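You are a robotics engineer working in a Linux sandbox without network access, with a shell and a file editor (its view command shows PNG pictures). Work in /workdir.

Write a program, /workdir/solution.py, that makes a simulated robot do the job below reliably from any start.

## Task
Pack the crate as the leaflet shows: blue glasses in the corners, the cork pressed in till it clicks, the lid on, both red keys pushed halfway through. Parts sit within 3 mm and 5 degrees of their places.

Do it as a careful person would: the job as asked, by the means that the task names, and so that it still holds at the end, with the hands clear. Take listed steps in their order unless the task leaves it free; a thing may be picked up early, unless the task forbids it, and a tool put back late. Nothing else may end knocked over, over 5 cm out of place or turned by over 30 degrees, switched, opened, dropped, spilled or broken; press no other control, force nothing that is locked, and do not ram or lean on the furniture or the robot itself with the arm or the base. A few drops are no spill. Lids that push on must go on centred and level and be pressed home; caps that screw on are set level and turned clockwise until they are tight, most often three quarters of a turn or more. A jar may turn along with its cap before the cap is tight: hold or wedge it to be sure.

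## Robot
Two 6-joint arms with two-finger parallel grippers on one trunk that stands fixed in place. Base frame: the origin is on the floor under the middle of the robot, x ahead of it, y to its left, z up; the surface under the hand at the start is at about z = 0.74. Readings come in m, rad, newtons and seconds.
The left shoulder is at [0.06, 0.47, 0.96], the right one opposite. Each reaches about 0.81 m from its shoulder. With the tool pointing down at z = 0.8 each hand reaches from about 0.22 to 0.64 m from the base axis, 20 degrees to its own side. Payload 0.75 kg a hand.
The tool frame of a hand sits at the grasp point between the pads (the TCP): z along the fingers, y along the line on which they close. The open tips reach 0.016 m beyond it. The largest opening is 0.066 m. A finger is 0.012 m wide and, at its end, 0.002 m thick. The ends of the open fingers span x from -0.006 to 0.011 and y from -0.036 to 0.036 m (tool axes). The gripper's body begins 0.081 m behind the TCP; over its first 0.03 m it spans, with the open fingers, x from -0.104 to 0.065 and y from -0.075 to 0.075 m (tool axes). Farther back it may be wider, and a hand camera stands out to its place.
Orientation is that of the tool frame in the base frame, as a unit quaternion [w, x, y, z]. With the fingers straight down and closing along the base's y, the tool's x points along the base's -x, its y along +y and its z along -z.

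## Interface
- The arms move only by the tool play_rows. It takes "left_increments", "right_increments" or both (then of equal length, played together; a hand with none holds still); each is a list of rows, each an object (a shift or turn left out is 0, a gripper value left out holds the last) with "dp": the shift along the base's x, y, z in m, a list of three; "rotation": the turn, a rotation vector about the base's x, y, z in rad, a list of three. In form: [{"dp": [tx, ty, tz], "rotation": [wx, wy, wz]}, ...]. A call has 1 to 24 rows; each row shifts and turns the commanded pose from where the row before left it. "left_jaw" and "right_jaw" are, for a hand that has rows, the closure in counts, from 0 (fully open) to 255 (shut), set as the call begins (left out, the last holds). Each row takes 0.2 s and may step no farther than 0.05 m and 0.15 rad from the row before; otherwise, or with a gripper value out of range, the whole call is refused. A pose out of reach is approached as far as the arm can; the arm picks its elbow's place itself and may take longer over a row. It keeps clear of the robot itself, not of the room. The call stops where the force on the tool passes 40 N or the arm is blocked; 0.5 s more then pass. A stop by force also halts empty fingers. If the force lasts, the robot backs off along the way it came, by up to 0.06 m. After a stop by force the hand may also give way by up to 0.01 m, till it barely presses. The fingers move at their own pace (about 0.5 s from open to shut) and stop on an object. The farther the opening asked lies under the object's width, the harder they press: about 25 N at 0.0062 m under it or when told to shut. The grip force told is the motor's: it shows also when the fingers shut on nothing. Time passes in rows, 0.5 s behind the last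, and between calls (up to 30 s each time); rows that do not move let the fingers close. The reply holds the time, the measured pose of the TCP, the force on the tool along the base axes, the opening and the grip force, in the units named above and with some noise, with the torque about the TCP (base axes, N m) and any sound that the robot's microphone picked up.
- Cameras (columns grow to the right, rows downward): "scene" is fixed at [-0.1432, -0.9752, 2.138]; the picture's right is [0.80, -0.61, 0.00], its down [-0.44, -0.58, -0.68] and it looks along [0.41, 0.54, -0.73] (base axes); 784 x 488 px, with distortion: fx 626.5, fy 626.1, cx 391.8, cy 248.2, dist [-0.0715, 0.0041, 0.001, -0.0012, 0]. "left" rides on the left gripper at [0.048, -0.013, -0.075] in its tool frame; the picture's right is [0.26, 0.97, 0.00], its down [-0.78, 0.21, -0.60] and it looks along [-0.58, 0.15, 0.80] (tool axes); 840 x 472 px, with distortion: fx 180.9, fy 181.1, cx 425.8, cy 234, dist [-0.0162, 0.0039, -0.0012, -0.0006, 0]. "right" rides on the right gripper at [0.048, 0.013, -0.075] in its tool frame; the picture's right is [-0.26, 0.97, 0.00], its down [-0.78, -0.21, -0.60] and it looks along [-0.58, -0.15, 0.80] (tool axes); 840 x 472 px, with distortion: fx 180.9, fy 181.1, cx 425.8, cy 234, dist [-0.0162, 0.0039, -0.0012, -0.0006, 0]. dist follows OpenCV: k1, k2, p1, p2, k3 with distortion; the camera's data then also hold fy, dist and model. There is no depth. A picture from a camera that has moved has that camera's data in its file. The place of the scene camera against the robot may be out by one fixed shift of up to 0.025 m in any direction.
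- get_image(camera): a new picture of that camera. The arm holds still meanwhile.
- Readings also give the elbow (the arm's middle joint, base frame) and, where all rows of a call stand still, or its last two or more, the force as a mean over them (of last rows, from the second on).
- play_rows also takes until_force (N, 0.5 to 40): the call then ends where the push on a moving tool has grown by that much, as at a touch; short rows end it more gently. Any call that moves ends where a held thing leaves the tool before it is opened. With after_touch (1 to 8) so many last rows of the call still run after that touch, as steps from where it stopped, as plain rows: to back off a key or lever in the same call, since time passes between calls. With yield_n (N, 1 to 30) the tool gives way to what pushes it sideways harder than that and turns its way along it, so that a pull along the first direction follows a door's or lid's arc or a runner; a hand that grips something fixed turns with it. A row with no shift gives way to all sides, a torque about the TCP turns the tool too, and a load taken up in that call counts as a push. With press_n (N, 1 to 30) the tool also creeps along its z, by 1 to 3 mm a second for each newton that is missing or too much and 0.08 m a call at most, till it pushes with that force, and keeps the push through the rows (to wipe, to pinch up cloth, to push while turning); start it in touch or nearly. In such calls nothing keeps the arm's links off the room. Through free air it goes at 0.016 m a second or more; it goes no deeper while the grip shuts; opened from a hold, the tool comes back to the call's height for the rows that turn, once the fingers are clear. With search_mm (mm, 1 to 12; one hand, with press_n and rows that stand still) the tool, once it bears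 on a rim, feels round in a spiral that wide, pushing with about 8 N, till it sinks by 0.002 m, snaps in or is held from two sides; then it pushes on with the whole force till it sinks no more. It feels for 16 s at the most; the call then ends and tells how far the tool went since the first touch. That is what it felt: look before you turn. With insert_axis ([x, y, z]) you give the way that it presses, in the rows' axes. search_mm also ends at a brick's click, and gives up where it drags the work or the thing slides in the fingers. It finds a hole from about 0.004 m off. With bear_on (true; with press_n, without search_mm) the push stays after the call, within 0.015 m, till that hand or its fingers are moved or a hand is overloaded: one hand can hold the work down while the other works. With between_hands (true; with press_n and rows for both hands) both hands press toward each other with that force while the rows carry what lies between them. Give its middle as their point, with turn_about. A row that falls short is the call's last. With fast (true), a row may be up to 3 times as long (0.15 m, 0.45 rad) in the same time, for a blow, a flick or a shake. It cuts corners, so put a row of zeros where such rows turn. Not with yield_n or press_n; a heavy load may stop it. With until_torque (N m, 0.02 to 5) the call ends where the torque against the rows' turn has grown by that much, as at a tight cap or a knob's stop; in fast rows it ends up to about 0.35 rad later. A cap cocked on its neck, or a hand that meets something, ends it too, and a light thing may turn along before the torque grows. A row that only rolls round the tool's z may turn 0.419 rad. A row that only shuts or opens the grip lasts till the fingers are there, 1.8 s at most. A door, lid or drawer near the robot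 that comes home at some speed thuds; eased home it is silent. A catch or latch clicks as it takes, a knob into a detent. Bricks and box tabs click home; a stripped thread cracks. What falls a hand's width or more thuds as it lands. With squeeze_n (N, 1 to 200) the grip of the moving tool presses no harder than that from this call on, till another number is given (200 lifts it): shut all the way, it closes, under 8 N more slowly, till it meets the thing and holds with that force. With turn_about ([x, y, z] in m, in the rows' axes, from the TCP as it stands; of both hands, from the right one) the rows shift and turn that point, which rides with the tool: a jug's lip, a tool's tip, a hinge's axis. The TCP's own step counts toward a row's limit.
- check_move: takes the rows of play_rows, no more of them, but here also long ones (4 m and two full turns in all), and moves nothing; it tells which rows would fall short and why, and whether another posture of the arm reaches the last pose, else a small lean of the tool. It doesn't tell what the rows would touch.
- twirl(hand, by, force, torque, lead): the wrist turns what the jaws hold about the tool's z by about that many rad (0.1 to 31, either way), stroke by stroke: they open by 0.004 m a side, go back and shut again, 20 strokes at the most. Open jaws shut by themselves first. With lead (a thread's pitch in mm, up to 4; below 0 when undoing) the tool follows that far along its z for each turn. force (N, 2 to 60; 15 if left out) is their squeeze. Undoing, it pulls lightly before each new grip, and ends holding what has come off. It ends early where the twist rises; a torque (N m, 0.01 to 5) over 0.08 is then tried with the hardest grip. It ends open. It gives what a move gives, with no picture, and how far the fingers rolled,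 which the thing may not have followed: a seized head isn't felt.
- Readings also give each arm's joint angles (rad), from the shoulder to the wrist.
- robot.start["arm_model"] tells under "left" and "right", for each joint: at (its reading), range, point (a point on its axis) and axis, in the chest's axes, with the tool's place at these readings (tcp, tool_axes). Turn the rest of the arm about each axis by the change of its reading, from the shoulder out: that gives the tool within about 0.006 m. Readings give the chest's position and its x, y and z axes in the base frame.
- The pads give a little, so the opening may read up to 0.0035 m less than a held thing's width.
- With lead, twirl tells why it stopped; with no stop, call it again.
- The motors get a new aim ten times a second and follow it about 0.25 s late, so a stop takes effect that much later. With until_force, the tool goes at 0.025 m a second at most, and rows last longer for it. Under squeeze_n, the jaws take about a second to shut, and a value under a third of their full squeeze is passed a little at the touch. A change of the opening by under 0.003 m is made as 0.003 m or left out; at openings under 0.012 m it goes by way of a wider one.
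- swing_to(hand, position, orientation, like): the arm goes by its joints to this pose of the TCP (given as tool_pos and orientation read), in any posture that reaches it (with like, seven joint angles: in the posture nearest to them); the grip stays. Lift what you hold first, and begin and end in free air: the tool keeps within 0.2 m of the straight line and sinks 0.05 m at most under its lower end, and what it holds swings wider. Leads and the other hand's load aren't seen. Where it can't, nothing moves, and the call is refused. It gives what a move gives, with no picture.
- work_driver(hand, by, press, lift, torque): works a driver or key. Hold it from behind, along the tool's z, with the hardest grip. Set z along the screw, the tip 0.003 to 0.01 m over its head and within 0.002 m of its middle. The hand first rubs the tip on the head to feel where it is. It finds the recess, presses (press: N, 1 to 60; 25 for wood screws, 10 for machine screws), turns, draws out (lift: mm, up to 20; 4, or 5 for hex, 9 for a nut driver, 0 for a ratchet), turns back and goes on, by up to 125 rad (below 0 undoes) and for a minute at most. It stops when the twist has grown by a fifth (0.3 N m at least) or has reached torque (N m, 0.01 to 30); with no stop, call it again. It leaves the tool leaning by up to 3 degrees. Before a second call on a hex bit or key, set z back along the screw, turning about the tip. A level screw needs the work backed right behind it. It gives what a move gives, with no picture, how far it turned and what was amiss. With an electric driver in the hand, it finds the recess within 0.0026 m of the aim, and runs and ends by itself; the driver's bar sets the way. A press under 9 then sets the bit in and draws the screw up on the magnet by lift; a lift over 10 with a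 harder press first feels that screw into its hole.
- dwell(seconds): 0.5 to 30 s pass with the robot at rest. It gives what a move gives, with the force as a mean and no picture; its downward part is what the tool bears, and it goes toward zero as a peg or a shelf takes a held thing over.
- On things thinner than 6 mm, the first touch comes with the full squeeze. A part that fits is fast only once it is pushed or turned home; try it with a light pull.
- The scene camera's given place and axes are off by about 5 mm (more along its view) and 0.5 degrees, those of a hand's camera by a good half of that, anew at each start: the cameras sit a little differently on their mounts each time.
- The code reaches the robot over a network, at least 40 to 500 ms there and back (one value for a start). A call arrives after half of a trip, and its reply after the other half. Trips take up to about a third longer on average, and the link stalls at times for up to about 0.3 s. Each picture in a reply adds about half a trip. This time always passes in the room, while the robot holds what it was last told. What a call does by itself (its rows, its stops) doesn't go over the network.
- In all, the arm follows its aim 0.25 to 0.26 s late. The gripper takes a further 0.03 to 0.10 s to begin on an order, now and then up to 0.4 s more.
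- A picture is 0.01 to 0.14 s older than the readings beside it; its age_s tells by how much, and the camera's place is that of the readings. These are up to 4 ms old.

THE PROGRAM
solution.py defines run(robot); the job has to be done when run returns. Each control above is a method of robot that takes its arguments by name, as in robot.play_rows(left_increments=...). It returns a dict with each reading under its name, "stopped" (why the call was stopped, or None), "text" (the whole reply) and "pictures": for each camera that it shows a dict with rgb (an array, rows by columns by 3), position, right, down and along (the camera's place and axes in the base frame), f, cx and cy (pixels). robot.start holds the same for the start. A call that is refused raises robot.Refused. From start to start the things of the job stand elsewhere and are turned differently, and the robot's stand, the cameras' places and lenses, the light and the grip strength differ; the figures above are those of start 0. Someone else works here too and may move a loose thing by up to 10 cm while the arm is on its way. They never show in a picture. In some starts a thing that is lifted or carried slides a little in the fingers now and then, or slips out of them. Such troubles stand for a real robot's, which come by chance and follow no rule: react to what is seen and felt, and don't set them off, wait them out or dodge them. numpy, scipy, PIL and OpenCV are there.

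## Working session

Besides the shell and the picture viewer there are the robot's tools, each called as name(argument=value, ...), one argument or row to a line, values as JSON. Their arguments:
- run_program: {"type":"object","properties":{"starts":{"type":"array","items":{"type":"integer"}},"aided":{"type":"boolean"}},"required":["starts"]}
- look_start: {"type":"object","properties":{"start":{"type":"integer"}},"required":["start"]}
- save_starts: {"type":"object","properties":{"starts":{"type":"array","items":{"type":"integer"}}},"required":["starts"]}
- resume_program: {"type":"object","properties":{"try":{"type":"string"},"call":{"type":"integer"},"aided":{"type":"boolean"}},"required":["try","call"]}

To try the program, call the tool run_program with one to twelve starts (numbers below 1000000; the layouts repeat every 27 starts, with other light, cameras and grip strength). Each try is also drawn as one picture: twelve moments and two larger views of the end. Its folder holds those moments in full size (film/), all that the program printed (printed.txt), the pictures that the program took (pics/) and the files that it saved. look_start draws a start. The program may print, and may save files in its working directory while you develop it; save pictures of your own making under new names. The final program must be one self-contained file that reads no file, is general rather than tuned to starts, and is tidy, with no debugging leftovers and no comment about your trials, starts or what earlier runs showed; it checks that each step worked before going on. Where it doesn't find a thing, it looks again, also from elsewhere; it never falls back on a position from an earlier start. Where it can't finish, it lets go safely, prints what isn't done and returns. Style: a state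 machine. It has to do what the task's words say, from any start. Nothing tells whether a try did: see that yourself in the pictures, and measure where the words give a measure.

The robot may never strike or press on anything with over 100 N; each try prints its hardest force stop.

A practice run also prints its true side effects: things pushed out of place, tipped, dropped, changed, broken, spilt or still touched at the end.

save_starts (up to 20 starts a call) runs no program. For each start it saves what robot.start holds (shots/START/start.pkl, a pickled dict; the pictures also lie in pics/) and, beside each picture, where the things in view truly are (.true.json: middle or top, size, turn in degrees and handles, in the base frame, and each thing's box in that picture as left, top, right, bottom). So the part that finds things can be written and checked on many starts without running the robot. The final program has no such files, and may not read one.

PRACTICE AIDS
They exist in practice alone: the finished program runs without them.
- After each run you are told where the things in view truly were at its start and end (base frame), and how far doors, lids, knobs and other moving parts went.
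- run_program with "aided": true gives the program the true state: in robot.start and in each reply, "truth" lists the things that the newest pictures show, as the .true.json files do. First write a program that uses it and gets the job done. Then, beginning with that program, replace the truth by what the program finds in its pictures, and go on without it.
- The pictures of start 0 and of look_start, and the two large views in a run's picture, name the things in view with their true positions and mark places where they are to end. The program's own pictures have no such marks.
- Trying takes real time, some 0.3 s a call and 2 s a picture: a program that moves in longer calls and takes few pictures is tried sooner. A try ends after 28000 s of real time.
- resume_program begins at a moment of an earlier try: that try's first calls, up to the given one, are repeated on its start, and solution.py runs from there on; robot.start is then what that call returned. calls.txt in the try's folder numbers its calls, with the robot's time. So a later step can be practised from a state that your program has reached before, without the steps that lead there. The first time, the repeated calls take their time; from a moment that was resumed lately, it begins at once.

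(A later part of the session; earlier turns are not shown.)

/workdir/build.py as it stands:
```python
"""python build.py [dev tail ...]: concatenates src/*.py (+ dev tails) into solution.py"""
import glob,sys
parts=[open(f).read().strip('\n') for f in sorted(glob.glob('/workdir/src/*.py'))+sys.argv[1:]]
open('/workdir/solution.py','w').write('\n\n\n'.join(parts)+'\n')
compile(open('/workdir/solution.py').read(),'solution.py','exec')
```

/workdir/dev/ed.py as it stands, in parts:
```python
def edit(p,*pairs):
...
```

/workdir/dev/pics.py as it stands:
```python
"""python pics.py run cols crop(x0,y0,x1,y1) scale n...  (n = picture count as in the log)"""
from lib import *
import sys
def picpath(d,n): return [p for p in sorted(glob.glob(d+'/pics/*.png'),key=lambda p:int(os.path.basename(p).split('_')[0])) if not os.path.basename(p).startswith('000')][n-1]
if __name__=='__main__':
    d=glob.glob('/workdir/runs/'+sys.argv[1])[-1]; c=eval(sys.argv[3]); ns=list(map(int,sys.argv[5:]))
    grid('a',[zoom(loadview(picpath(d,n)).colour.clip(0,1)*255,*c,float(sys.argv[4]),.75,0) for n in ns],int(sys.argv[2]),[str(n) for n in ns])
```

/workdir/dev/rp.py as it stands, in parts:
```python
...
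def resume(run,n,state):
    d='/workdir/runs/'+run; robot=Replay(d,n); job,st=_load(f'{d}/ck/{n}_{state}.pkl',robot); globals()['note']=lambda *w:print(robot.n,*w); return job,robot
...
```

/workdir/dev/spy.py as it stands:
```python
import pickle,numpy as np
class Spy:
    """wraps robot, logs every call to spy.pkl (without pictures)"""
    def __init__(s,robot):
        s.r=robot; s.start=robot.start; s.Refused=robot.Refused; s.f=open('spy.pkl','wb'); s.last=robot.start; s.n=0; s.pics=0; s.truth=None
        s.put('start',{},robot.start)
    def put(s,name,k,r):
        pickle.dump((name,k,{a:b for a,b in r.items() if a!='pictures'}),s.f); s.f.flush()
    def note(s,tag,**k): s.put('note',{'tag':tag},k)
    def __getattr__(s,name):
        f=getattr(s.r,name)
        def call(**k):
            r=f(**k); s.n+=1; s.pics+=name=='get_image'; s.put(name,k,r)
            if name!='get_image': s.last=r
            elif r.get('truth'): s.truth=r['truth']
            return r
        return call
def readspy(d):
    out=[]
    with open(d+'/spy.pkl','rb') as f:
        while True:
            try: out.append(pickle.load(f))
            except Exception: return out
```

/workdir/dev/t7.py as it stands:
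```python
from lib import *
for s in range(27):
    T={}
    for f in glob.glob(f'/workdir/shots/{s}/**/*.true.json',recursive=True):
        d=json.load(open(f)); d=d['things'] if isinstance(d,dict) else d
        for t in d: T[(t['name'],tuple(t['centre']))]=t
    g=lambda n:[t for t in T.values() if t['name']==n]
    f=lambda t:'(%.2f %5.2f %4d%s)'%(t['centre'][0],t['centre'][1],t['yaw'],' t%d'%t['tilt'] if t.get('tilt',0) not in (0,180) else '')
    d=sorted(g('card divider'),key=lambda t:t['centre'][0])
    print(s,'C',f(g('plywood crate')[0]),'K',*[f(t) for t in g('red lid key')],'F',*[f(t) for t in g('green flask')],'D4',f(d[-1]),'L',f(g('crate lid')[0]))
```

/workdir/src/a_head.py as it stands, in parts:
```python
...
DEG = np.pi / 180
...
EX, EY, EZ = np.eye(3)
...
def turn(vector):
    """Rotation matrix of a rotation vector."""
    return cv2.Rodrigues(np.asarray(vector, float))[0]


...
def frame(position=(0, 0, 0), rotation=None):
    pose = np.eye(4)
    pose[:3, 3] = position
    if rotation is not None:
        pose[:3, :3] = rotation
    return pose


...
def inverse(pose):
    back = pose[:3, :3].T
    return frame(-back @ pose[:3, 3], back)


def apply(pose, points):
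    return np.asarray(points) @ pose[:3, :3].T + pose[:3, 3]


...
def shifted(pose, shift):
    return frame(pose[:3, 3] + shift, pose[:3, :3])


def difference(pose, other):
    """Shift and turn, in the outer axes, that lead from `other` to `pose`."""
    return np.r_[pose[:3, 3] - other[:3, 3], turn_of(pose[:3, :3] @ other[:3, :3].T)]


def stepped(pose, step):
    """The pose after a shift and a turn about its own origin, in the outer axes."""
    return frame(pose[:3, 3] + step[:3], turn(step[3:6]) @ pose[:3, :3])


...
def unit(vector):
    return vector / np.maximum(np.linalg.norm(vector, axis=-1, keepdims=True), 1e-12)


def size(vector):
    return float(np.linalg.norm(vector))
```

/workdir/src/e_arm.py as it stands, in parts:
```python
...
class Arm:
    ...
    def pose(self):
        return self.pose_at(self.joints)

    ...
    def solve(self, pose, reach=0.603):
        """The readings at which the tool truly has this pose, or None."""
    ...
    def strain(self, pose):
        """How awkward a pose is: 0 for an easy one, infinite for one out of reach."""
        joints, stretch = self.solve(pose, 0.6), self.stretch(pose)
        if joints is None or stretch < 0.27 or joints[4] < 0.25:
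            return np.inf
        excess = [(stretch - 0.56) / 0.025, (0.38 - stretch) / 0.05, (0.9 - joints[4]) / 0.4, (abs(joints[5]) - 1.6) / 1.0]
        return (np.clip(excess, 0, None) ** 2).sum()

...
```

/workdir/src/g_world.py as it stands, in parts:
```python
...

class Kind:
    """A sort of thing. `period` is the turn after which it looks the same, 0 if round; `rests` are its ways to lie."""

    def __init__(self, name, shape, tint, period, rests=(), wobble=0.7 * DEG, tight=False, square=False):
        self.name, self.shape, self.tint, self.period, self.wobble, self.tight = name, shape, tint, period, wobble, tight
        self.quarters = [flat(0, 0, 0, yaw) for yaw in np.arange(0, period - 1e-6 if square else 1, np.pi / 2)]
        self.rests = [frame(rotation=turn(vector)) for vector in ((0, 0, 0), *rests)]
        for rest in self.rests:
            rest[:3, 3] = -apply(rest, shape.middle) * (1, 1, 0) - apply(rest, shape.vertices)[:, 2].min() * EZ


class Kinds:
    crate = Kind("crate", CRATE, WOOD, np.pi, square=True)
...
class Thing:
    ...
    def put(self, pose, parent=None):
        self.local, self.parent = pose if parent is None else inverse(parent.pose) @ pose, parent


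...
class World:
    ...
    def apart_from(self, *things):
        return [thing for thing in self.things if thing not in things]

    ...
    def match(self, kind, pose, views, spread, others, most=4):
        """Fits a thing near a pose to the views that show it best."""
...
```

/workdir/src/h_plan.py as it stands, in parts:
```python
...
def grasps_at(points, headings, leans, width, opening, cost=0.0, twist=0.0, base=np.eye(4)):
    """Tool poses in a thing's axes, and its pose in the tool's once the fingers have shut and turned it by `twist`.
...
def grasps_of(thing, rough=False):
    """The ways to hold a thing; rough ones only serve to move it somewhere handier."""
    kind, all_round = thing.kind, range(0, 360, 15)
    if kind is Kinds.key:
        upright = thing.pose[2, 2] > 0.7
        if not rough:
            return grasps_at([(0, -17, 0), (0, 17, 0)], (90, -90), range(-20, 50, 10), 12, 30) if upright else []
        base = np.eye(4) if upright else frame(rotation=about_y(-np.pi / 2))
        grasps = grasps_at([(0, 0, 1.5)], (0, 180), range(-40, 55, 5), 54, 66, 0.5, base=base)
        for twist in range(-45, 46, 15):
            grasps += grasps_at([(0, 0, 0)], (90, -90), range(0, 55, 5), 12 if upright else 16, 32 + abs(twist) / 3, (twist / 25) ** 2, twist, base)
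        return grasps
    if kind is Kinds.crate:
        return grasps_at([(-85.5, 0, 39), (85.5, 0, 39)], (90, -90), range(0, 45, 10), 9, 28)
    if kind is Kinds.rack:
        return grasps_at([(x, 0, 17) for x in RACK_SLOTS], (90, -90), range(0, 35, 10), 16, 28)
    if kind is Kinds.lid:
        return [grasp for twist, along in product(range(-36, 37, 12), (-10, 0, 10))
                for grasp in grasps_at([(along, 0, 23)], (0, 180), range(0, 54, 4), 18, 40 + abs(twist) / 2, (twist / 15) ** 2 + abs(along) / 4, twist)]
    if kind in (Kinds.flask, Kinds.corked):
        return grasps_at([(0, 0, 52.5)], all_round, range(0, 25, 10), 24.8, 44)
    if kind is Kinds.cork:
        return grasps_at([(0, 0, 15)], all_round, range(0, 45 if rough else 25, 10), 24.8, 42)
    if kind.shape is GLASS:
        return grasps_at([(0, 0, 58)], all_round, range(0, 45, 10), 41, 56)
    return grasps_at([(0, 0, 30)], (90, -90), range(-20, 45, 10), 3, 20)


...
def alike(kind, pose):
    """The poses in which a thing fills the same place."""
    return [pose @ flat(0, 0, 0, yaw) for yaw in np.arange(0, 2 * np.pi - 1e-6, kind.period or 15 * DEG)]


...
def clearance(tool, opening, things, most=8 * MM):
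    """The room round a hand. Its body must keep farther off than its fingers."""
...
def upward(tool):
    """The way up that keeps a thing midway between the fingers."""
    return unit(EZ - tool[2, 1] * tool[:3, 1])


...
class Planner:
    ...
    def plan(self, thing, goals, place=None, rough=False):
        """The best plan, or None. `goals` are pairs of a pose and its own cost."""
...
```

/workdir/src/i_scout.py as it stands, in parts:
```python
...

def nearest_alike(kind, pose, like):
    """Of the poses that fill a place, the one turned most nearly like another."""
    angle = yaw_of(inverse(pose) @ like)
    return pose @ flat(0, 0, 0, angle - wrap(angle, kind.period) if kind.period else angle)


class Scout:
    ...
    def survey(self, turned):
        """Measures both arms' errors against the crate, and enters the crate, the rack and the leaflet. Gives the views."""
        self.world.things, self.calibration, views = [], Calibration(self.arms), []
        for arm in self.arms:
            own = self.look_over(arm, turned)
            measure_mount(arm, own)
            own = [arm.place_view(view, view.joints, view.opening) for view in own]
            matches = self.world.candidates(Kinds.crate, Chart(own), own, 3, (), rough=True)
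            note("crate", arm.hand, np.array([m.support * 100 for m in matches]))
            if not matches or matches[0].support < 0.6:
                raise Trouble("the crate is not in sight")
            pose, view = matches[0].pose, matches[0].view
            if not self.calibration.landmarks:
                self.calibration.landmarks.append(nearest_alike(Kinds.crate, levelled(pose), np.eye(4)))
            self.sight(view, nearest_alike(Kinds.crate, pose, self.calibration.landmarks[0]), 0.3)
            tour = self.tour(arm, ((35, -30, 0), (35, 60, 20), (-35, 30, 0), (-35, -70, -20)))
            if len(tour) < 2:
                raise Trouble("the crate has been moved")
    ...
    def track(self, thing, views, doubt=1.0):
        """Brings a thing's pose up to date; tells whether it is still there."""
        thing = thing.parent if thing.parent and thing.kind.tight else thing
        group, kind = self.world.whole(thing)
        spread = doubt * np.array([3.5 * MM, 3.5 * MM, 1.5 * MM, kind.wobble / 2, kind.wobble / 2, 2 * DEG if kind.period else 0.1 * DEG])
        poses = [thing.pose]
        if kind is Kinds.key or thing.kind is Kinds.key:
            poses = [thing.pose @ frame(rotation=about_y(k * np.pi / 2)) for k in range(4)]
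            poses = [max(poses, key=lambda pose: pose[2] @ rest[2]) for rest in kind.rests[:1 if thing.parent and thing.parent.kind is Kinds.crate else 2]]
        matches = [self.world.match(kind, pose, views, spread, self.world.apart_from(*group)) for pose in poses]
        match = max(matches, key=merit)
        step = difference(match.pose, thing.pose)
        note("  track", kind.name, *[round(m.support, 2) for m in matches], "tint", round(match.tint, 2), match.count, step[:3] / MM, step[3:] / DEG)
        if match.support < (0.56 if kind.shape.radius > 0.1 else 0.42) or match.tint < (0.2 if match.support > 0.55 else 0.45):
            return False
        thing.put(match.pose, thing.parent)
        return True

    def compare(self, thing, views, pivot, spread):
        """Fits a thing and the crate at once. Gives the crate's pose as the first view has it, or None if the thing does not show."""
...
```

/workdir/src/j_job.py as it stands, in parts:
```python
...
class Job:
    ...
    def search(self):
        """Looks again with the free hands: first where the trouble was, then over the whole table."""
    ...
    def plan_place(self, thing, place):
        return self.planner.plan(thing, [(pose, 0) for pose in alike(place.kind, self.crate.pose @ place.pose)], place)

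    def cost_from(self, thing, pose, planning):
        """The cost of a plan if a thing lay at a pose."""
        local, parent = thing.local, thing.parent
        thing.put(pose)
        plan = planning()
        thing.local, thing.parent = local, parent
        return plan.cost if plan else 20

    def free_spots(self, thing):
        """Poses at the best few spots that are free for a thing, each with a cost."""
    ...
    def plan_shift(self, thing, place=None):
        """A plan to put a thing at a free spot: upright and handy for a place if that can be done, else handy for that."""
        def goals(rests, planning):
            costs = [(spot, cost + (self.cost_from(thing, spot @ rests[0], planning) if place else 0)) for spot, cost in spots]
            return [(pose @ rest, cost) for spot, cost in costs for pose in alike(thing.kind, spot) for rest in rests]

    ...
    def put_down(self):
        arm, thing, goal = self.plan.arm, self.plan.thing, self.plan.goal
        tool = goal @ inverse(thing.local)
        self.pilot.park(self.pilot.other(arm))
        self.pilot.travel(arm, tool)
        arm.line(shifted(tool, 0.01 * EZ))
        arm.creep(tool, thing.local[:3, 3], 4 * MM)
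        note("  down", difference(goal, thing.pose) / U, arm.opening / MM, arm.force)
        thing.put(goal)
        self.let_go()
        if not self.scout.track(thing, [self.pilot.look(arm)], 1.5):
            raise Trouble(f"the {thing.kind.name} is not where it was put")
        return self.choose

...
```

```bash
cd /workdir/dev; python t7.py; cat > k3.py <<'E'
from rp import *
job,robot=resume('015_start17',183,'choose')
p=job.plan; arm=p.arm; t=p.thing; tool=t.pose@p.grasp.pose
print(t.pose, arm.solve(tool), arm.strain(tool), arm.strain(shifted(tool,.03*upward(tool))), clearance(tool,p.grasp.opening,job.world.apart_from(t)), arm.solve(p.goal@inverse(p.grasp.held)))
print(tool, p.goal@inverse(p.grasp.held))
E
python k3.py
```

```text
0 C (0.46  0.06  -91) K (0.48  0.27  -78) (0.61  0.09   15) F (0.45  0.39  161) D4 (0.63  0.32  -92) L (0.73 -0.24 -106)
1 C (0.47  0.06  -79) K (0.30  0.26  118) (0.38  0.21  166) F (0.42  0.41   63 t19) D4 (0.63  0.31  -90) L (0.71 -0.22  -80)
2 C (0.48  0.03  -95) K (0.29  0.20  -38) (0.48  0.24  -97) F (0.46  0.41  101) D4 (0.63  0.29  -97) L (0.70 -0.23  -95)
3 C (0.49  0.03  -89) K (0.49  0.28 -113) (0.64  0.11  107) F (0.45  0.42 -147 t21) D4 (0.62  0.29  -91) L (0.73 -0.20 -111)
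4 C (0.46  0.04  -87) K (0.43  0.21   83) (0.30  0.22  145) F (0.38  0.33  -84) D4 (0.63  0.28  -98) L (0.72 -0.21  -96)
5 C (0.49  0.02  -87) K (0.37  0.19  104) (0.63  0.14   77) F (0.45  0.36   20) D4 (0.63  0.31  -90) L (0.70 -0.26  -89)
6 C (0.56  0.02  -89) K (0.39  0.13   34) (0.37  0.23  152) F (0.39  0.30   68) D4 (0.68  0.26  -90) L (0.76 -0.27  -90)
7 C (0.51 -0.03  -95) K (0.33  0.08  123) (0.69  0.35   -1) F (0.52  0.34  -83 t15) D4 (0.63  0.21  -90) L (0.70 -0.34  -86)
8 C (0.46  0.07  -92) K (0.36  0.30  149) (0.39  0.21  141) F (0.42  0.39  162 t15) D4 (0.63  0.29  -92) L (0.71 -0.23  -79)
9 C (0.49  0.05  -91) K (0.51  0.19  -44 t16) (0.35  0.19   57) F (0.29  0.34 -144) D4 (0.63  0.31  -90) L (0.72 -0.24  -81)
10 C (0.52 -0.06  -87) K (0.59  0.07  151 t90) (0.65  0.36   12) F (0.47  0.29 -169) D4 (0.66  0.20  -89) L (0.76 -0.31  -93)
11 C (0.50  0.04  -90) K (0.31  0.20 -144) (0.38  0.09  -96) F (0.36  0.33  123) D4 (0.64  0.31  -90) L (0.71 -0.22  -82)
12 C (0.46  0.07  -89) K (0.61  0.09  -53) (0.43  0.32 -150 t17) F (0.43  0.48   68 t16) D4 (0.63  0.36  -95) L (0.73 -0.17 -112)
13 C (0.54  0.00  -90) K (0.66  0.08   72) (0.38  0.12  110) F (0.49  0.39  133 t14) D4 (0.67  0.26  -91) L (0.75 -0.29  -91)
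14 C (0.48  0.07  -90) K (0.66  0.06  -90) (0.44  0.24 -132) F (0.42  0.47  172) D4 (0.63  0.30  -90) L (0.71 -0.23  -95)
15 C (0.47  0.06  -84) K (0.32  0.28   20) (0.63  0.12   32) F (0.33  0.38  167) D4 (0.63  0.31  -90) L (0.71 -0.26  -82)
16 C (0.49  0.12  -90) K (0.33  0.25  -68) (0.64  0.08 -125) F (0.42  0.47  -51 t16) D4 (0.64  0.37  -84) L (0.72 -0.18  -92)
17 C (0.46  0.06 -100) K (0.39  0.26 -172) (0.61  0.17  151 t90) F (0.27  0.32  144) D4 (0.63  0.31  -90) L (0.73 -0.25 -105)
18 C (0.51  0.06  -81) K (0.38  0.13   96) (0.41  0.22   23 t10) F (0.30  0.41  -87) D4 (0.63  0.31  -90) L (0.73 -0.26  -89)
19 C (0.50  0.07  -86) K (0.39  0.23 -103) (0.36 -0.07  115) F (0.47  0.33  121) D4 (0.63  0.31  -88) L (0.71 -0.22  -92)
20 C (0.46 -0.01  -89) K (0.45  0.14 -145 t17) (0.62 -0.09 -118) F (0.49  0.36   79) D4 (0.63  0.26  -90) L (0.72 -0.29  -96)
21 C (0.49  0.06  -94) K (0.35  0.18   68) (0.40  0.23 -112) F (0.37  0.43 -110) D4 (0.63  0.31  -90) L (0.73 -0.23  -98)
22 C (0.46  0.04  -88) K (0.64  0.09  104) (0.39  0.23   14 t11) F (0.43  0.41  107) D4 (0.61  0.31  -93) L (0.72 -0.23 -102)
23 C (0.50  0.10  -91) K (0.57  0.23   -3) (0.38  0.31 -133) F (0.30  0.38 -128) D4 (0.63  0.36  -90) L (0.71 -0.15  -81)
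24 C (0.55  0.01  -86) K (0.43 -0.01  -98) (0.32  0.12 -149) F (0.51  0.39 -167 t18) D4 (0.68  0.26  -90) L (0.76 -0.29  -90)
25 C (0.51  0.09  -98) K (0.39  0.27   58) (0.46  0.30  149) F (0.31  0.43  -29) D4 (0.63  0.36  -90) L (0.70 -0.20  -88)
26 C (0.48  0.11  -78) K (0.39  0.28  -53) (0.34  0.35  -40) F (0.42  0.47   90 t14) D4 (0.63  0.36  -90) L (0.70 -0.20  -99)
[[-0.04 -0.5  -0.86  0.33]
 [ 0.01 -0.86  0.5   0.26]
 [-1.    0.01  0.04  0.75]
 [ 0.    0.    0.    1.  ]] [-0.63  0.88  1.44 -0.07  1.53 -0.09] 0.0 0.0 -0.0008759743629273096 [-0.21  0.66  2.04 -0.98  1.04  2.65]
[[-0.64  0.5  -0.59  0.34]
 [ 0.38  0.86  0.33  0.25]
 [ 0.67 -0.01 -0.74  0.75]
 [ 0.    0.    0.    1.  ]] [[ 0.32  0.87 -0.38  0.33]
 [ 0.56 -0.5  -0.66  0.27]
 [-0.77  0.   -0.64  0.76]
 [ 0.    0.    0.    1.  ]]
```

```bash
cd /workdir/dev; cat ed.py; cat > /tmp/e1.py <<'E'
from ed import edit
edit('g_world.py',
'''class Kind:
''','''def resting(shape, vector):
    """The pose in which a shape, turned by a rotation vector, touches a level top with its middle over the origin."""
    pose = frame(rotation=turn(vector))
    return shifted(pose, -apply(pose, shape.middle) * (1, 1, 0) - apply(pose, shape.vertices)[:, 2].min() * EZ)


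class Kind:
''',
('        self.rests = [frame(rotation=turn(vector))','min() * EZ\n\n\nclass Kinds'),
'''        self.rests = [resting(shape, vector) for vector in ((0, 0, 0), *rests)]


class Kinds''')
edit('i_scout.py',
'''def nearest_alike(''','''def settled(pose):
    """The pose turned so that the axis which is most nearly plumb is plumb."""
    axis = pose[:3, abs(pose[2, :3]).argmax()]
    return stepped(pose, np.r_[0, 0, 0, np.arccos(min(abs(axis[2]), 1)) * unit(np.cross(axis * axis[2], EZ))])


def nearest_alike(''',
'''        thing.put(match.pose, thing.parent)
        return True

    def compare''','''        lies_flat = thing.kind is Kinds.key and size(difference(settled(match.pose), match.pose)[3:]) < 5 * DEG
        thing.put(settled(match.pose) if lies_flat else match.pose, thing.parent)
        return True

    def compare''')
edit('j_job.py',
('        def goals(rests, planning):','rough=True)\n\n    def plan_draw'),
'''        def goals(rest, landings, planning):
            costs = [(spot, cost + (self.cost_from(thing, spot @ rest, planning) if place else 0)) for spot, cost in spots]
            return [(pose @ landing, cost) for spot, cost in costs for pose in alike(thing.kind, spot) for landing in landings]

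        def set_upright():
            return self.planner.plan(thing, standing, rough=True)

        spots, (upright, *lying) = self.free_spots(thing), thing.kind.rests
        on_side = bool(lying) and abs(thing.pose[2, 2]) < 0.7
        toppling = [resting(thing.shape, angle * DEG * EY) for angle in (20, -20, 160, -160)]
        standing = goals(upright, toppling if on_side else [upright], lambda: self.plan_place(thing, place))
        return set_upright() or on_side and self.planner.plan(thing, goals(lying[0], lying, set_upright), rough=True)

    def plan_draw''',
'        thing.put(goal)\n','        thing.put(settled(goal))\n')
edit('h_plan.py','grasps_at([(0, 0, 1.5)], (0, 180)','grasps_at([(0, 0, 2)], (0, 180)')
E
python /tmp/e1.py 2>&1 || (cp /tmp/e1.py . && python e1.py); python p1.py 17 10 9 12 18
```

```text
def edit(p,*pairs):
    p='/workdir/src/'+p; s=open(p).read()
    for a,b in zip(pairs[::2],pairs[1::2]):
        if isinstance(a,tuple):
            i=s.index(a[0]); a=s[i:s.index(a[1],i) if a[1] else None]
        assert s.count(a)==1,(p,s.count(a),a)
        s=s.replace(a,b)
    open(p,'w').write(s)
Traceback (most recent call last):
  File "/tmp/e1.py", line 1, in <module>
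    from ed import edit
ModuleNotFoundError: No module named 'ed'Traceback (most recent call last):
  File "/workdir/dev/p1.py", line 2, in <module>
    from lib import *
  File "/workdir/dev/lib.py", line 2, in <module>
    for _f in sorted(glob.glob('/workdir/src/*.py')): exec(compile(open(_f).read(),_f,'exec'),globals())
                                                           ~~~~~~~^^^^^^^^^^^^^^^^^^^^^^^^^^^
  File "/workdir/src/g_world.py", line 22
    class Kindsmin() * EZ
                     ^
SyntaxError: invalid syntax
```

```bash
cd /workdir; sed -n 15,30p src/g_world.py; grep -n -A6 "def plan_draw" src/j_job.py | head -30
```

```text
    def __init__(self, name, shape, tint, period, rests=(), wobble=0.7 * DEG, tight=False, square=False):
        self.name, self.shape, self.tint, self.period, self.wobble, self.tight = name, shape, tint, period, wobble, tight
        self.quarters = [flat(0, 0, 0, yaw) for yaw in np.arange(0, period - 1e-6 if square else 1, np.pi / 2)]
        self.rests = [resting(shape, vector) for vector in ((0, 0, 0), *rests)]


class Kindsmin() * EZ


class Kinds:
    crate = Kind("crate", CRATE, WOOD, np.pi, square=True)
    rack = Kind("rack", RACK, WOOD, 2 * np.pi, square=True)
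    tray = Kind("tray", TRAY, None, np.pi)
    leaflet = Kind("leaflet", LEAFLET, None, 2 * np.pi)
    slots_up = Kind("divider with its slots up", SLOTS_UP, None, np.pi, tight=True)
154:    def plan_drawrough=True)
155-
156:    def plan_draw(self, rack):
157-        """A plan to draw the rack a little nearer, the way that leaves it most room."""
158-        arm = min(self.arms, key=lambda arm: size(rack.middle - arm.shoulder))
159-        others = [other for other in self.world.apart_from(rack) if other.parent is not rack]
160-        goals = []
161-        for aside in np.arange(-40, 41, 20) * DEG:
162-            goal = shifted(rack.pose, -0.022 / np.cos(aside) * about_z(arm.heading(rack.middle) + aside)[:, 0])
```

```bash
cd /workdir; python - <<'E'
p='src/g_world.py'; s=open(p).read(); s=s.replace("class Kindsmin() * EZ\n\n\n",""); open(p,'w').write(s)
p='src/j_job.py'; s=open(p).read(); s=s.replace("    def plan_drawrough=True)\n\n",""); open(p,'w').write(s)
E
git init -q 2>/dev/null; printf 'runs\nshots\nv\n__pycache__\nstart0\n*.pkl\n' > .gitignore; git add -A >/dev/null 2>&1; git commit -qm "key flip" 2>&1 | tail -1; cd dev; python p1.py 17 10 9 12 18
```

```text
bash: line 147: git: command not found
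17 36s *crateL:0.0/0 lidR:3.8/40 keyL:3.3/9 *keyL:15.8/15 *keyL:7.3/20 keyL:4.3/19
10 31s *crateR:0.0/0 *rackL:0.0/10 *rackL:0.0/0 lidR:4.3/44 keyL:4.7/20 *keyL:18.2/25 *keyL:7.3/20 keyL:4.3/19
9 2s *crateL:0.0/0 via lidR:2.8/36 keyL:3.2/20 keyL:2.1/0
12 2s *crateL:0.0/0 via lidR:14.4/51 keyL:4.1/20 keyL:2.7/9
18 3s *keyL:3.0/4 *crateL:0.1/0 via lidR:3.3/40 keyL:3.6/20 keyL:2.4/0
```

```bash
cd /workdir; mkdir -p bak; cp -r src bak/src_$(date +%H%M); cat > dev/mode.py <<'E'
if int(re.search(r'start(\d+)',os.getcwd()).group(1)) in (17,): job.todo=job.todo[-3:]; job.inspections=0
E
python build.py dev/x3.py
```

```text
(no output)
```

run_program(
  starts=[17,10,0,9],
  aided=true,
)

```text
start 17: the program ran to its end; ended at 429 s after 235 calls; force stops 0; side effects: none; picture: runs/016_start17/film.png
truly, at the start (base frame, m): plywood crate middle [0.463, 0.062, 0.798], turned -100.0 degrees; crate lid middle [0.728, -0.251, 0.757], turned -105.0 degrees; card divider middle [0.528, 0.31, 0.769], turned -90.0 degrees; card divider middle [0.562, 0.31, 0.769], turned -90.0 degrees; card divider middle [0.596, 0.31, 0.769], turned -90.0 degrees; card divider middle [0.63, 0.31, 0.769], turned -90.0 degrees; green flask middle [0.274, 0.323, 0.769], turned 144.0 degrees; red lid key middle [0.389, 0.255, 0.748], turned -172.0 degrees; red lid key middle [0.607, 0.175, 0.746], turned 151.0 degrees; blue cordial glass middle [0.543, -0.148, 0.779], turned 87.0 degrees; blue cordial glass middle [0.54, -0.214, 0.779], turned 87.0 degrees; blue cordial glass middle [0.537, -0.28, 0.779], turned 87.0 degrees; blue cordial glass middle [0.533, -0.346, 0.779], turned 87.0 degrees; orange cordial glass middle [0.477, -0.145, 0.779], turned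 87.0 degrees; orange cordial glass middle [0.474, -0.211, 0.779], turned 87.0 degrees; orange cordial glass middle [0.471, -0.277, 0.779], turned 87.0 degrees
truly, at the end (base frame, m): plywood crate middle [0.319, -0.002, 0.798], turned -90.0 degrees; crate lid middle [0.319, -0.002, 0.839], turned -90.0 degrees; card divider middle [0.528, 0.31, 0.769], turned -90.0 degrees; card divider middle [0.562, 0.31, 0.769], turned -90.0 degrees; card divider middle [0.596, 0.31, 0.769], turned -90.0 degrees; card divider middle [0.63, 0.31, 0.769], turned -90.0 degrees; green flask middle [0.274, 0.323, 0.769], turned 144.0 degrees; red lid key middle [0.319, -0.096, 0.838], turned -90.0 degrees; red lid key middle [0.32, 0.092, 0.838], turned 90.0 degrees; blue cordial glass middle [0.543, -0.148, 0.779], turned 87.0 degrees; blue cordial glass middle [0.54, -0.214, 0.779], turned 87.0 degrees; blue cordial glass middle [0.537, -0.28, 0.779], turned 87.0 degrees; blue cordial glass middle [0.533, -0.346, 0.779], turned 87.0 degrees; orange cordial glass middle [0.477, -0.145, 0.779], turned 87.0 degrees; orange cordial glass middle [0.474, -0.211, 0.779], turned 87.0 degrees; orange cordial glass middle [0.471, -0.277, 0.779], turned 87.0 degrees

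start 10: the program ran to its end; ended at 1160 s after 648 calls; force stops 0; side effects: none; picture: runs/016_start10/film.png
truly, at the start (base frame, m): plywood crate middle [0.516, -0.056, 0.798], turned -87.0 degrees; crate lid middle [0.762, -0.308, 0.757], turned -93.0 degrees; card divider middle [0.561, 0.202, 0.769], turned -89.0 degrees; card divider middle [0.595, 0.203, 0.769], turned -89.0 degrees; card divider middle [0.629, 0.204, 0.769], turned -89.0 degrees; card divider middle [0.663, 0.205, 0.769], turned -89.0 degrees; green flask middle [0.468, 0.29, 0.777], turned -169.0 degrees; red lid key middle [0.591, 0.073, 0.746], turned 151.0 degrees; red lid key middle [0.649, 0.361, 0.748], turned 12.0 degrees; blue cordial glass middle [0.588, -0.231, 0.779], turned 90.0 degrees; blue cordial glass middle [0.588, -0.297, 0.779], turned 90.0 degrees; blue cordial glass middle [0.588, -0.363, 0.779], turned 90.0 degrees; blue cordial glass middle [0.588, -0.429, 0.779], turned 90.0 degrees; orange cordial glass middle [0.522, -0.231, 0.779], turned 90.0 degrees; orange cordial glass middle [0.522, -0.297, 0.779], turned 90.0 degrees; orange cordial glass middle [0.522, -0.363, 0.779], turned 90.0 degrees
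truly, at the end (base frame, m): plywood crate middle [0.314, -0.001, 0.798], turned -90.0 degrees; crate lid middle [0.314, 0.0, 0.839], turned -90.0 degrees; card divider middle [0.314, -0.028, 0.769], turned 0.0 degrees; red lid key middle [0.591, 0.073, 0.746], turned 151.0 degrees; red lid key middle [0.314, -0.095, 0.838], turned -90.0 degrees; blue cordial glass middle [0.368, -0.056, 0.783], turned 89.0 degrees; teal t-shirt middle [0.553, 0.49, 0.772], its own corners (two of the hem, then the upper outer ends) [[0.474, 0.485, 0.741], [0.546, 0.493, 0.741], [0.602, 0.391, 0.741], [0.498, 0.566, 0.741]], the middle of its top edge [0.637, 0.467, 0.745], 20% lying open; striped cloth middle [0.527, -0.615, 0.761], its own corners [[0.633, -0.601, 0.753], [0.6, -0.693, 0.741], [0.522, -0.666, 0.788], [0.464, -0.519, 0.741]], 25% lying open; glass tray middle [0.555, -0.33, 0.746], turned -90.0 degrees; divider stand middle [0.537, 0.225, 0.751], turned -89.0 degrees

start 0: the program ran to its end; ended at 939 s after 490 calls; force stops 0; side effects: none; picture: runs/016_start0/film.png
truly, at the start (base frame, m): plywood crate middle [0.461, 0.06, 0.798], turned -91.0 degrees; crate lid middle [0.728, -0.242, 0.757], turned -106.0 degrees; card divider middle [0.526, 0.318, 0.769], turned -92.0 degrees; card divider middle [0.56, 0.317, 0.769], turned -92.0 degrees; card divider middle [0.594, 0.316, 0.769], turned -92.0 degrees; card divider middle [0.628, 0.315, 0.769], turned -92.0 degrees; green flask middle [0.445, 0.394, 0.777], turned 161.0 degrees; red lid key middle [0.481, 0.268, 0.756], turned -78.0 degrees; red lid key middle [0.609, 0.089, 0.748], turned 15.0 degrees; blue cordial glass middle [0.548, -0.149, 0.779], turned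 80.0 degrees; blue cordial glass middle [0.536, -0.214, 0.779], turned 80.0 degrees; blue cordial glass middle [0.524, -0.279, 0.779], turned 80.0 degrees; blue cordial glass middle [0.512, -0.344, 0.779], turned 80.0 degrees; orange cordial glass middle [0.483, -0.137, 0.779], turned 80.0 degrees; orange cordial glass middle [0.471, -0.202, 0.779], turned 80.0 degrees; orange cordial glass middle [0.459, -0.267, 0.779], turned 80.0 degrees
truly, at the end (base frame, m): plywood crate middle [0.319, -0.008, 0.798], turned -91.0 degrees; crate lid middle [0.728, -0.242, 0.757], turned -106.0 degrees; card divider middle [0.346, -0.009, 0.769], turned -91.0 degrees; card divider middle [0.291, -0.007, 0.769], turned -91.0 degrees; card divider middle [0.318, -0.036, 0.769], turned -1.0 degrees; card divider middle [0.319, 0.019, 0.769], turned -1.0 degrees; green flask middle [0.319, -0.007, 0.777], turned 41.0 degrees; red lid key middle [0.48, 0.268, 0.756], turned -78.0 degrees; red lid key middle [0.609, 0.089, 0.748], turned 15.0 degrees; blue cordial glass middle [0.373, 0.045, 0.783], turned 138.0 degrees; blue cordial glass middle [0.536, -0.214, 0.779], turned 80.0 degrees; blue cordial glass middle [0.264, 0.049, 0.783], turned 79.0 degrees; blue cordial glass middle [0.37, -0.063, 0.783], turned 78.0 degrees; orange cordial glass middle [0.483, -0.137, 0.779], turned 80.0 degrees; orange cordial glass middle [0.471, -0.202, 0.779], turned 80.0 degrees; orange cordial glass middle [0.459, -0.267, 0.779], turned 80.0 degrees

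start 9: the program ran to its end; ended at 1073 s after 525 calls; force stops 0; side effects: none; picture: runs/016_start9/film.png
truly, at the start (base frame, m): plywood crate middle [0.494, 0.046, 0.798], turned -91.0 degrees; crate lid middle [0.723, -0.243, 0.757], turned -81.0 degrees; card divider middle [0.528, 0.31, 0.769], turned -90.0 degrees; card divider middle [0.562, 0.31, 0.769], turned -90.0 degrees; card divider middle [0.596, 0.31, 0.769], turned -90.0 degrees; card divider middle [0.63, 0.31, 0.769], turned -90.0 degrees; green flask middle [0.288, 0.342, 0.769], turned -144.0 degrees; red lid key middle [0.513, 0.187, 0.753], turned -44.0 degrees; red lid key middle [0.35, 0.186, 0.748], turned 57.0 degrees; blue cordial glass middle [0.548, -0.117, 0.779], turned 87.0 degrees; blue cordial glass middle [0.544, -0.183, 0.779], turned 87.0 degrees; blue cordial glass middle [0.54, -0.249, 0.779], turned 87.0 degrees; blue cordial glass middle [0.536, -0.315, 0.779], turned 87.0 degrees; orange cordial glass middle [0.482, -0.113, 0.779], turned 87.0 degrees; orange cordial glass middle [0.478, -0.179, 0.779], turned 87.0 degrees; orange cordial glass middle [0.474, -0.245, 0.779], turned 87.0 degrees
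truly, at the end (base frame, m): plywood crate middle [0.306, 0.0, 0.798], turned -89.0 degrees; crate lid middle [0.723, -0.243, 0.757], turned -81.0 degrees; card divider middle [0.333, 0.0, 0.769], turned -89.0 degrees; card divider middle [0.278, 0.0, 0.769], turned -89.0 degrees; card divider middle [0.306, -0.028, 0.769], turned 1.0 degrees; card divider middle [0.305, 0.028, 0.769], turned 1.0 degrees; green flask middle [0.304, 0.001, 0.777], turned -36.0 degrees; red lid key middle [0.511, 0.187, 0.752], turned -37.0 degrees; red lid key middle [0.35, 0.186, 0.748], turned 57.0 degrees; blue cordial glass middle [0.361, 0.055, 0.783], turned -167.0 degrees; blue cordial glass middle [0.251, 0.054, 0.783], turned 87.0 degrees; blue cordial glass middle [0.362, -0.054, 0.783], turned 91.0 degrees; blue cordial glass middle [0.537, -0.315, 0.779], turned 81.0 degrees; orange cordial glass middle [0.482, -0.113, 0.779], turned 87.0 degrees; orange cordial glass middle [0.478, -0.179, 0.779], turned 87.0 degrees; orange cordial glass middle [0.474, -0.245, 0.779], turned 87.0 degrees
```

```bash
cd /workdir; for s in 10 0 9; do echo == $s; grep -v "sight\|found\|compare\|track\|watcher\|shut\|brink\|probe" runs/016_start$s/log.txt | cut -c1-170 | tail -42; done
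```

```text
== 10
 451 113  802   check orange glass True [1.6 0.4 -0.5 -0.0 -0.1 -0.0]
 451 113  802   TRUE orange cordial glass [1.0 56.0 43.0] yaw 44.0 tilt 0 crate [-0.7 0.6 0.1]
 451 113  802 take orange glass right 0.0 [522.5 -298.4 778.6] lean 10 stretch 0.483 to [368.3 -0.4 747.5]
 472 117  836   seated [-1.3 -1.0 -0.2 -0.2 0.1 0.2] [-0.9 -1.4 1.0] 40.3
 475 118  840   check orange glass True [0.1 -0.4 -1.2 -0.3 -0.1 -0.0]
 475 118  840   TRUE orange cordial glass [55.0 0.0 43.0] yaw 15.0 tilt 0 crate [-0.5 0.4 0.0]
 475 118  840 take orange glass right 2.0 [522.7 -364.9 779.5] lean 21 stretch 0.464 to [313.6 -55.6 747.5]
 498 122  880   seated [0.7 0.3 -0.3 0.2 0.3 0.3] [-1.2 -1.9 6.6] 39.6
 501 123  884   check orange glass True [0.7 0.4 -0.3 -0.1 0.7 -0.0]
 501 123  884   TRUE orange cordial glass [1.0 -55.0 43.0] yaw 15.0 tilt 0 crate [-1.6 0.4 0.2]
 501 123  884 take orange glass right 0.0 [521.7 -430.7 778.1] lean 1 stretch 0.479 to [257.4 -0.8 747.5]
 523 127  922   seated [-0.6 -0.4 0.4 0.1 0.2 -0.2] [-1.9 -3.4 1.9] 40.3
 526 128  926   check orange glass True [0.2 0.1 -0.4 0.6 0.8 0.0]
 526 128  926   TRUE card divider [-28.0 0.0 29.0] yaw 0.0 tilt 0 crate [0.2 -0.3 0.0]
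 533 130  941   check blue glass True [1.0 0.4 -0.6 -0.5 0.7 -0.0]
 533 130  941   check blue glass True [0.9 -0.7 0.0 -0.7 -0.2 -0.0]
 533 130  941   check blue glass True [-0.0 0.0 -0.9 1.1 -0.0 -0.0]
 533 130  941   check blue glass True [0.2 -0.6 0.9 -0.5 -1.9 -0.0]
 533 130  941   check orange glass True [0.1 -0.7 -1.5 -0.0 1.4 -0.0]
 533 130  941   check orange glass True [1.7 1.5 -0.2 1.5 -0.2 0.0]
 533 130  941   check orange glass True [-0.2 -0.7 -0.1 -0.2 1.5 -0.0]
 533 130  941   check orange glass True [0.6 -0.4 -0.8 -1.0 0.7 0.0]
 533 130  941   check corked flask True [0.6 0.5 1.8 0.4 0.1 -0.0]
 533 130  941 take lid right 4.9 [763.6 -310.8 754.1] lean 48 stretch 0.581 to [313.6 -1.1 821.0]
 544 132  966   short right 13 True [753.4 -311.2 786.6]
 585 142 1021   seated [-0.4 0.6 0.9 -0.1 -0.3 -0.0] [-2.9 -2.9 8.8] 19.6
 589 144 1026   check lid True [0.3 0.5 0.8 -0.0 0.4 -0.0]
 589 144 1026   TRUE crate lid [0.0 1.0 99.0] yaw 0.0 tilt 0 crate [-0.1 1.5 -0.1]
 589 144 1026 take key left 5.3 [650.3 361.0 748.0] lean 20 stretch 0.523 to [313.8 -94.0 837.0]
 599 146 1046 take key left 7.4 [649.3 360.8 747.1] lean 10 stretch 0.543 to [313.8 -94.0 837.0]
 633 156 1106   pushed [0.4 -0.4 0.5 0.1 0.1 -0.1] [-2.6 6.0 2.1]
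 633 156 1106   seated [0.4 -0.4 0.5 0.1 0.1 -0.1] [-2.6 6.0 2.1] 10.7
 637 158 1111   check key True [1.0 -0.4 0.1 0.1 -0.1 -0.1]
 637 158 1111   TRUE red lid key [0.0 -94.0 98.0] yaw 0.0 tilt 0 crate [-0.6 1.1 -0.2]
 637 158 1111 trouble: the key is out of reach
 639 158 1139 trouble: there is no free way for the right hand
 640 158 1140 trouble: there is no free way for the right hand
 641 158 1142 trouble: there is no free way for the right hand
 642 158 1143 trouble: there is no free way for the right hand
 643 158 1145 trouble: there is no free way for the right hand
 648 158 1160 not done: the key is not in its place
 648 158 1160 END cpu 93.406711452
== 0
 113  42  241 take divider with its slots up left 0.0 [549.8 328.5 765.9] lean 0 stretch 0.512 to [285.2 1.4 747.5]
 148  50  302   seated [0.4 -2.0 3.3 -0.2 0.1 -0.1] [-2.7 6.0 1.6] 2.0
 152  52  306   check divider with its slots up True [0.1 0.2 1.4 -0.1 0.1 -0.2]
 152  52  306   TRUE card divider [-27.0 -1.5 29.0] yaw -1.0 tilt 0 crate [-5.3 7.1 0.3]
 152  52  306 take divider with its slots down left 6.3 [583.6 327.9 765.4] lean 30 stretch 0.527 to [313.4 -27.4 747.5]
 189  60  372   seated [0.3 -0.2 0.9 -0.1 0.1 -0.1] [-1.6 3.7 1.7] 2.0
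 193  62  376   check divider with its slots down True [-0.3 -0.4 -0.3 0.1 -0.1 -0.0]
 193  62  376   TRUE card divider [-0.5 -27.0 29.0] yaw -90.0 tilt 180 crate [-6.5 7.1 0.2]
 193  62  376 take divider with its slots down left 6.2 [616.0 327.6 764.8] lean 30 stretch 0.56 to [312.9 26.6 747.5]
 227  70  440   seated [0.3 -0.8 0.1 -0.2 0.0 -0.2] [-1.4 -1.1 6.0] 2.0
 231  72  444   check divider with its slots down True [-0.9 -0.2 -0.4 0.1 -0.4 -0.0]
 231  72  444   TRUE card divider [-0.5 27.0 29.0] yaw -90.0 tilt 180 crate [-6.8 6.5 0.3]
 231  72  444 take flask left 0.2 [432.0 403.6 773.2] lean 1 stretch 0.388 to [312.2 -1.5 747.5]
 271  80  512   seated [-0.7 -0.5 0.1 -0.7 -0.7 -0.1] [0.5 -2.7 11.0] 22.5
 275  82  516   check flask True [-0.7 0.6 -0.2 0.1 0.2 -0.0]
 275  82  516   TRUE green flask [-1.0 1.0 37.0] yaw -48.0 tilt 0 crate [-4.8 7.5 0.4]
 275  82  516 take cork left 4.9 [314.9 408.8 748.0] lean 18 stretch 0.319 to [314.2 -0.5 796.7]
 308  88  579   pressed 9 [-0.4 0.1 1.7 -0.4 0.8 -0.4] [-0.6 2.3 3.8] snap
 308  88  579   seated [-1.1 -0.3 1.7 -0.4 0.8 -0.4] [-0.6 2.3 3.8] 23.8
 312  90  583   check corked flask True [-0.2 1.3 1.4 -0.6 -0.0 -0.0]
 312  90  583   TRUE green flask [-0.0 1.0 37.0] yaw -48.0 tilt 0 crate [-6.0 6.9 0.6]
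 312  90  583 take blue glass right 0.4 [546.0 -137.5 779.4] lean 20 stretch 0.539 to [368.4 53.5 747.5]
 334  94  624   seated [-0.7 -0.6 0.1 -0.3 -0.2 -0.2] [-0.4 -2.0 1.9] 39.8
 337  95  627   check blue glass True [-1.8 -0.4 -0.9 -0.3 0.3 -0.0]
 337  95  627   TRUE blue cordial glass [53.1 53.9 43.0] yaw 49.0 tilt 0 crate [-5.3 7.3 0.3]
 337  95  627 take blue glass right 0.0 [526.0 -267.1 780.1] lean 10 stretch 0.501 to [259.4 55.0 747.5]
 358  99  663   seated [0.4 0.9 0.6 -0.1 -0.0 0.1] [0.3 -1.0 4.1] 40.0
 361 100  667   check blue glass True [-0.7 0.5 0.0 -0.4 0.4 0.0]
 361 100  667   TRUE blue cordial glass [-56.0 56.0 43.0] yaw -10.0 tilt 0 crate [-5.8 6.1 0.3]
 361 100  667 take blue glass right 0.0 [514.9 -332.7 780.7] lean 1 stretch 0.485 to [367.6 -57.5 747.5]
 382 104  702   seated [-0.2 -0.2 0.0 -0.9 -2.3 0.3] [0.7 1.3 0.7] 39.8
 385 105  706   check blue glass True [-1.1 0.5 -0.8 -1.0 -1.9 -0.0]
 385 105  706   TRUE blue cordial glass [52.0 -54.1 43.0] yaw -11.0 tilt 0 crate [-3.8 7.2 0.3]
 490 145  939 not done: the blue glass is not in its place
 490 145  939 not done: the orange glass is not in its place
 490 145  939 not done: the orange glass is not in its place
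 490 145  939 not done: the orange glass is not in its place
 490 145  939 not done: the orange glass is not in its place
 490 145  939 not done: the lid is not in its place
 490 145  939 not done: the key is not in its place
 490 145  939 not done: the key is not in its place
 490 145  939 END cpu 72.157930782
== 9
 191  62  408   check divider with its slots down True [0.9 -0.6 0.5 0.1 -0.3 -0.0]
 191  62  408   TRUE card divider [-0.5 -28.0 29.0] yaw -90.0 tilt 180 crate [2.3 -0.2 -0.7]
 191  62  408 take divider with its slots down left 6.3 [630.9 307.9 770.1] lean 30 stretch 0.57 to [308.1 27.3 747.5]
 230  70  485   seated [0.2 -0.1 -0.0 0.0 -0.1 0.0] [-1.9 3.1 2.3] 2.2
 234  72  490   check divider with its slots down True [-0.1 0.1 -0.1 -0.0 -0.3 -0.3]
 234  72  490   TRUE card divider [-0.5 28.0 64.0] yaw -90.0 tilt 180 crate [1.2 0.5 -0.5]
 234  72  490 take flask left 3.1 [290.8 340.9 769.7] lean 20 stretch 0.325 to [307.2 0.5 747.5]
 283  80  582   seated [-0.6 -1.0 0.9 -0.6 0.5 0.1] [-2.4 1.9 6.6] 23.4
 287  82  586   check flask True [-1.1 -0.1 0.6 -0.1 0.7 0.0]
 287  82  586   TRUE green flask [-1.0 0.0 37.0] yaw 53.0 tilt 0 crate [2.1 0.1 -0.4]
 287  82  586 take cork left 1.6 [427.8 469.1 748.8] lean 2 stretch 0.368 to [308.1 0.1 796.7]
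 317  88  650   pressed 9 [0.1 1.4 1.4 0.5 -0.7 0.0] [0.0 0.9 2.7] snap
 317  88  650   seated [0.7 1.9 1.4 0.5 -0.7 0.0] [0.0 0.9 2.7] 23.8
 321  90  654   check corked flask True [-1.4 1.1 1.2 0.3 0.0 -0.0]
 321  90  654   TRUE green flask [-2.0 1.0 37.0] yaw 53.0 tilt 0 crate [2.7 -0.8 -0.5]
 321  90  654 take blue glass right 0.5 [548.3 -119.3 778.3] lean 20 stretch 0.566 to [363.3 54.6 747.5]
 344  94  702   seated [-0.5 -0.4 -0.3 -0.5 0.4 0.0] [-3.4 -2.9 1.9] 39.6
 347  95  706   check blue glass True [0.7 -1.0 -1.0 -0.7 0.1 -0.0]
 347  95  706   TRUE blue cordial glass [56.0 54.0 43.0] yaw -78.0 tilt 0 crate [1.7 -1.4 -0.7]
 347  95  706 take blue glass right 0.0 [544.6 -184.6 778.3] lean 11 stretch 0.536 to [252.4 53.3 747.5]
 369  99  746   seated [0.2 1.1 0.2 0.0 -0.1 -0.0] [-0.5 -0.8 0.2] 39.6
 372 100  750   check blue glass True [0.9 0.0 -0.1 -0.1 -0.0 -0.0]
 372 100  750   TRUE blue cordial glass [-54.0 55.0 43.0] yaw -4.0 tilt 0 crate [1.5 -1.8 -0.6]
 372 100  750 take blue glass right 0.0 [540.9 -251.7 780.1] lean 1 stretch 0.541 to [362.9 -56.4 747.5]
 393 104  790   seated [-0.7 0.3 0.6 -0.1 -1.3 0.1] [0.6 0.7 0.7] 40.3
 396 105  794   check blue glass True [-2.6 -0.5 -1.0 0.1 -1.9 0.0]
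 396 105  794   TRUE blue cordial glass [51.0 -55.9 43.0] yaw 0.0 tilt 0 crate [1.0 -1.2 -0.5]
 396 105  794 take blue glass right 0.0 [359.8 -56.3 781.5] lean 2 stretch 0.514 to [362.4 -55.7 747.5]
 419 109  832   seated [1.0 -0.1 0.6 -0.1 -0.6 0.1] [-1.3 -1.2 -0.3] 40.3
 422 110  836   check blue glass True [2.0 -0.9 -0.9 -1.0 -1.6 -0.0]
 422 110  836   TRUE blue cordial glass [55.0 -55.0 43.0] yaw 0.0 tilt 0 crate [1.2 -0.5 -0.6]
 422 110  836 take blue glass right 0.0 [536.9 -316.5 779.3] lean 0 stretch 0.513 to [252.6 -56.0 747.5]
 433 112  857 trouble: the right arm was stopped: stopped in row 7 (right hand): the held thing left the tool; the commanded pose is now the measured one
 525 146 1073 not done: the blue glass is not in its place
 525 146 1073 not done: the orange glass is not in its place
 525 146 1073 not done: the orange glass is not in its place
 525 146 1073 not done: the orange glass is not in its place
 525 146 1073 not done: the orange glass is not in its place
 525 146 1073 not done: the lid is not in its place
 525 146 1073 not done: the key is not in its place
 525 146 1073 not done: the key is not in its place
 525 146 1073 END cpu 71.603734752
```

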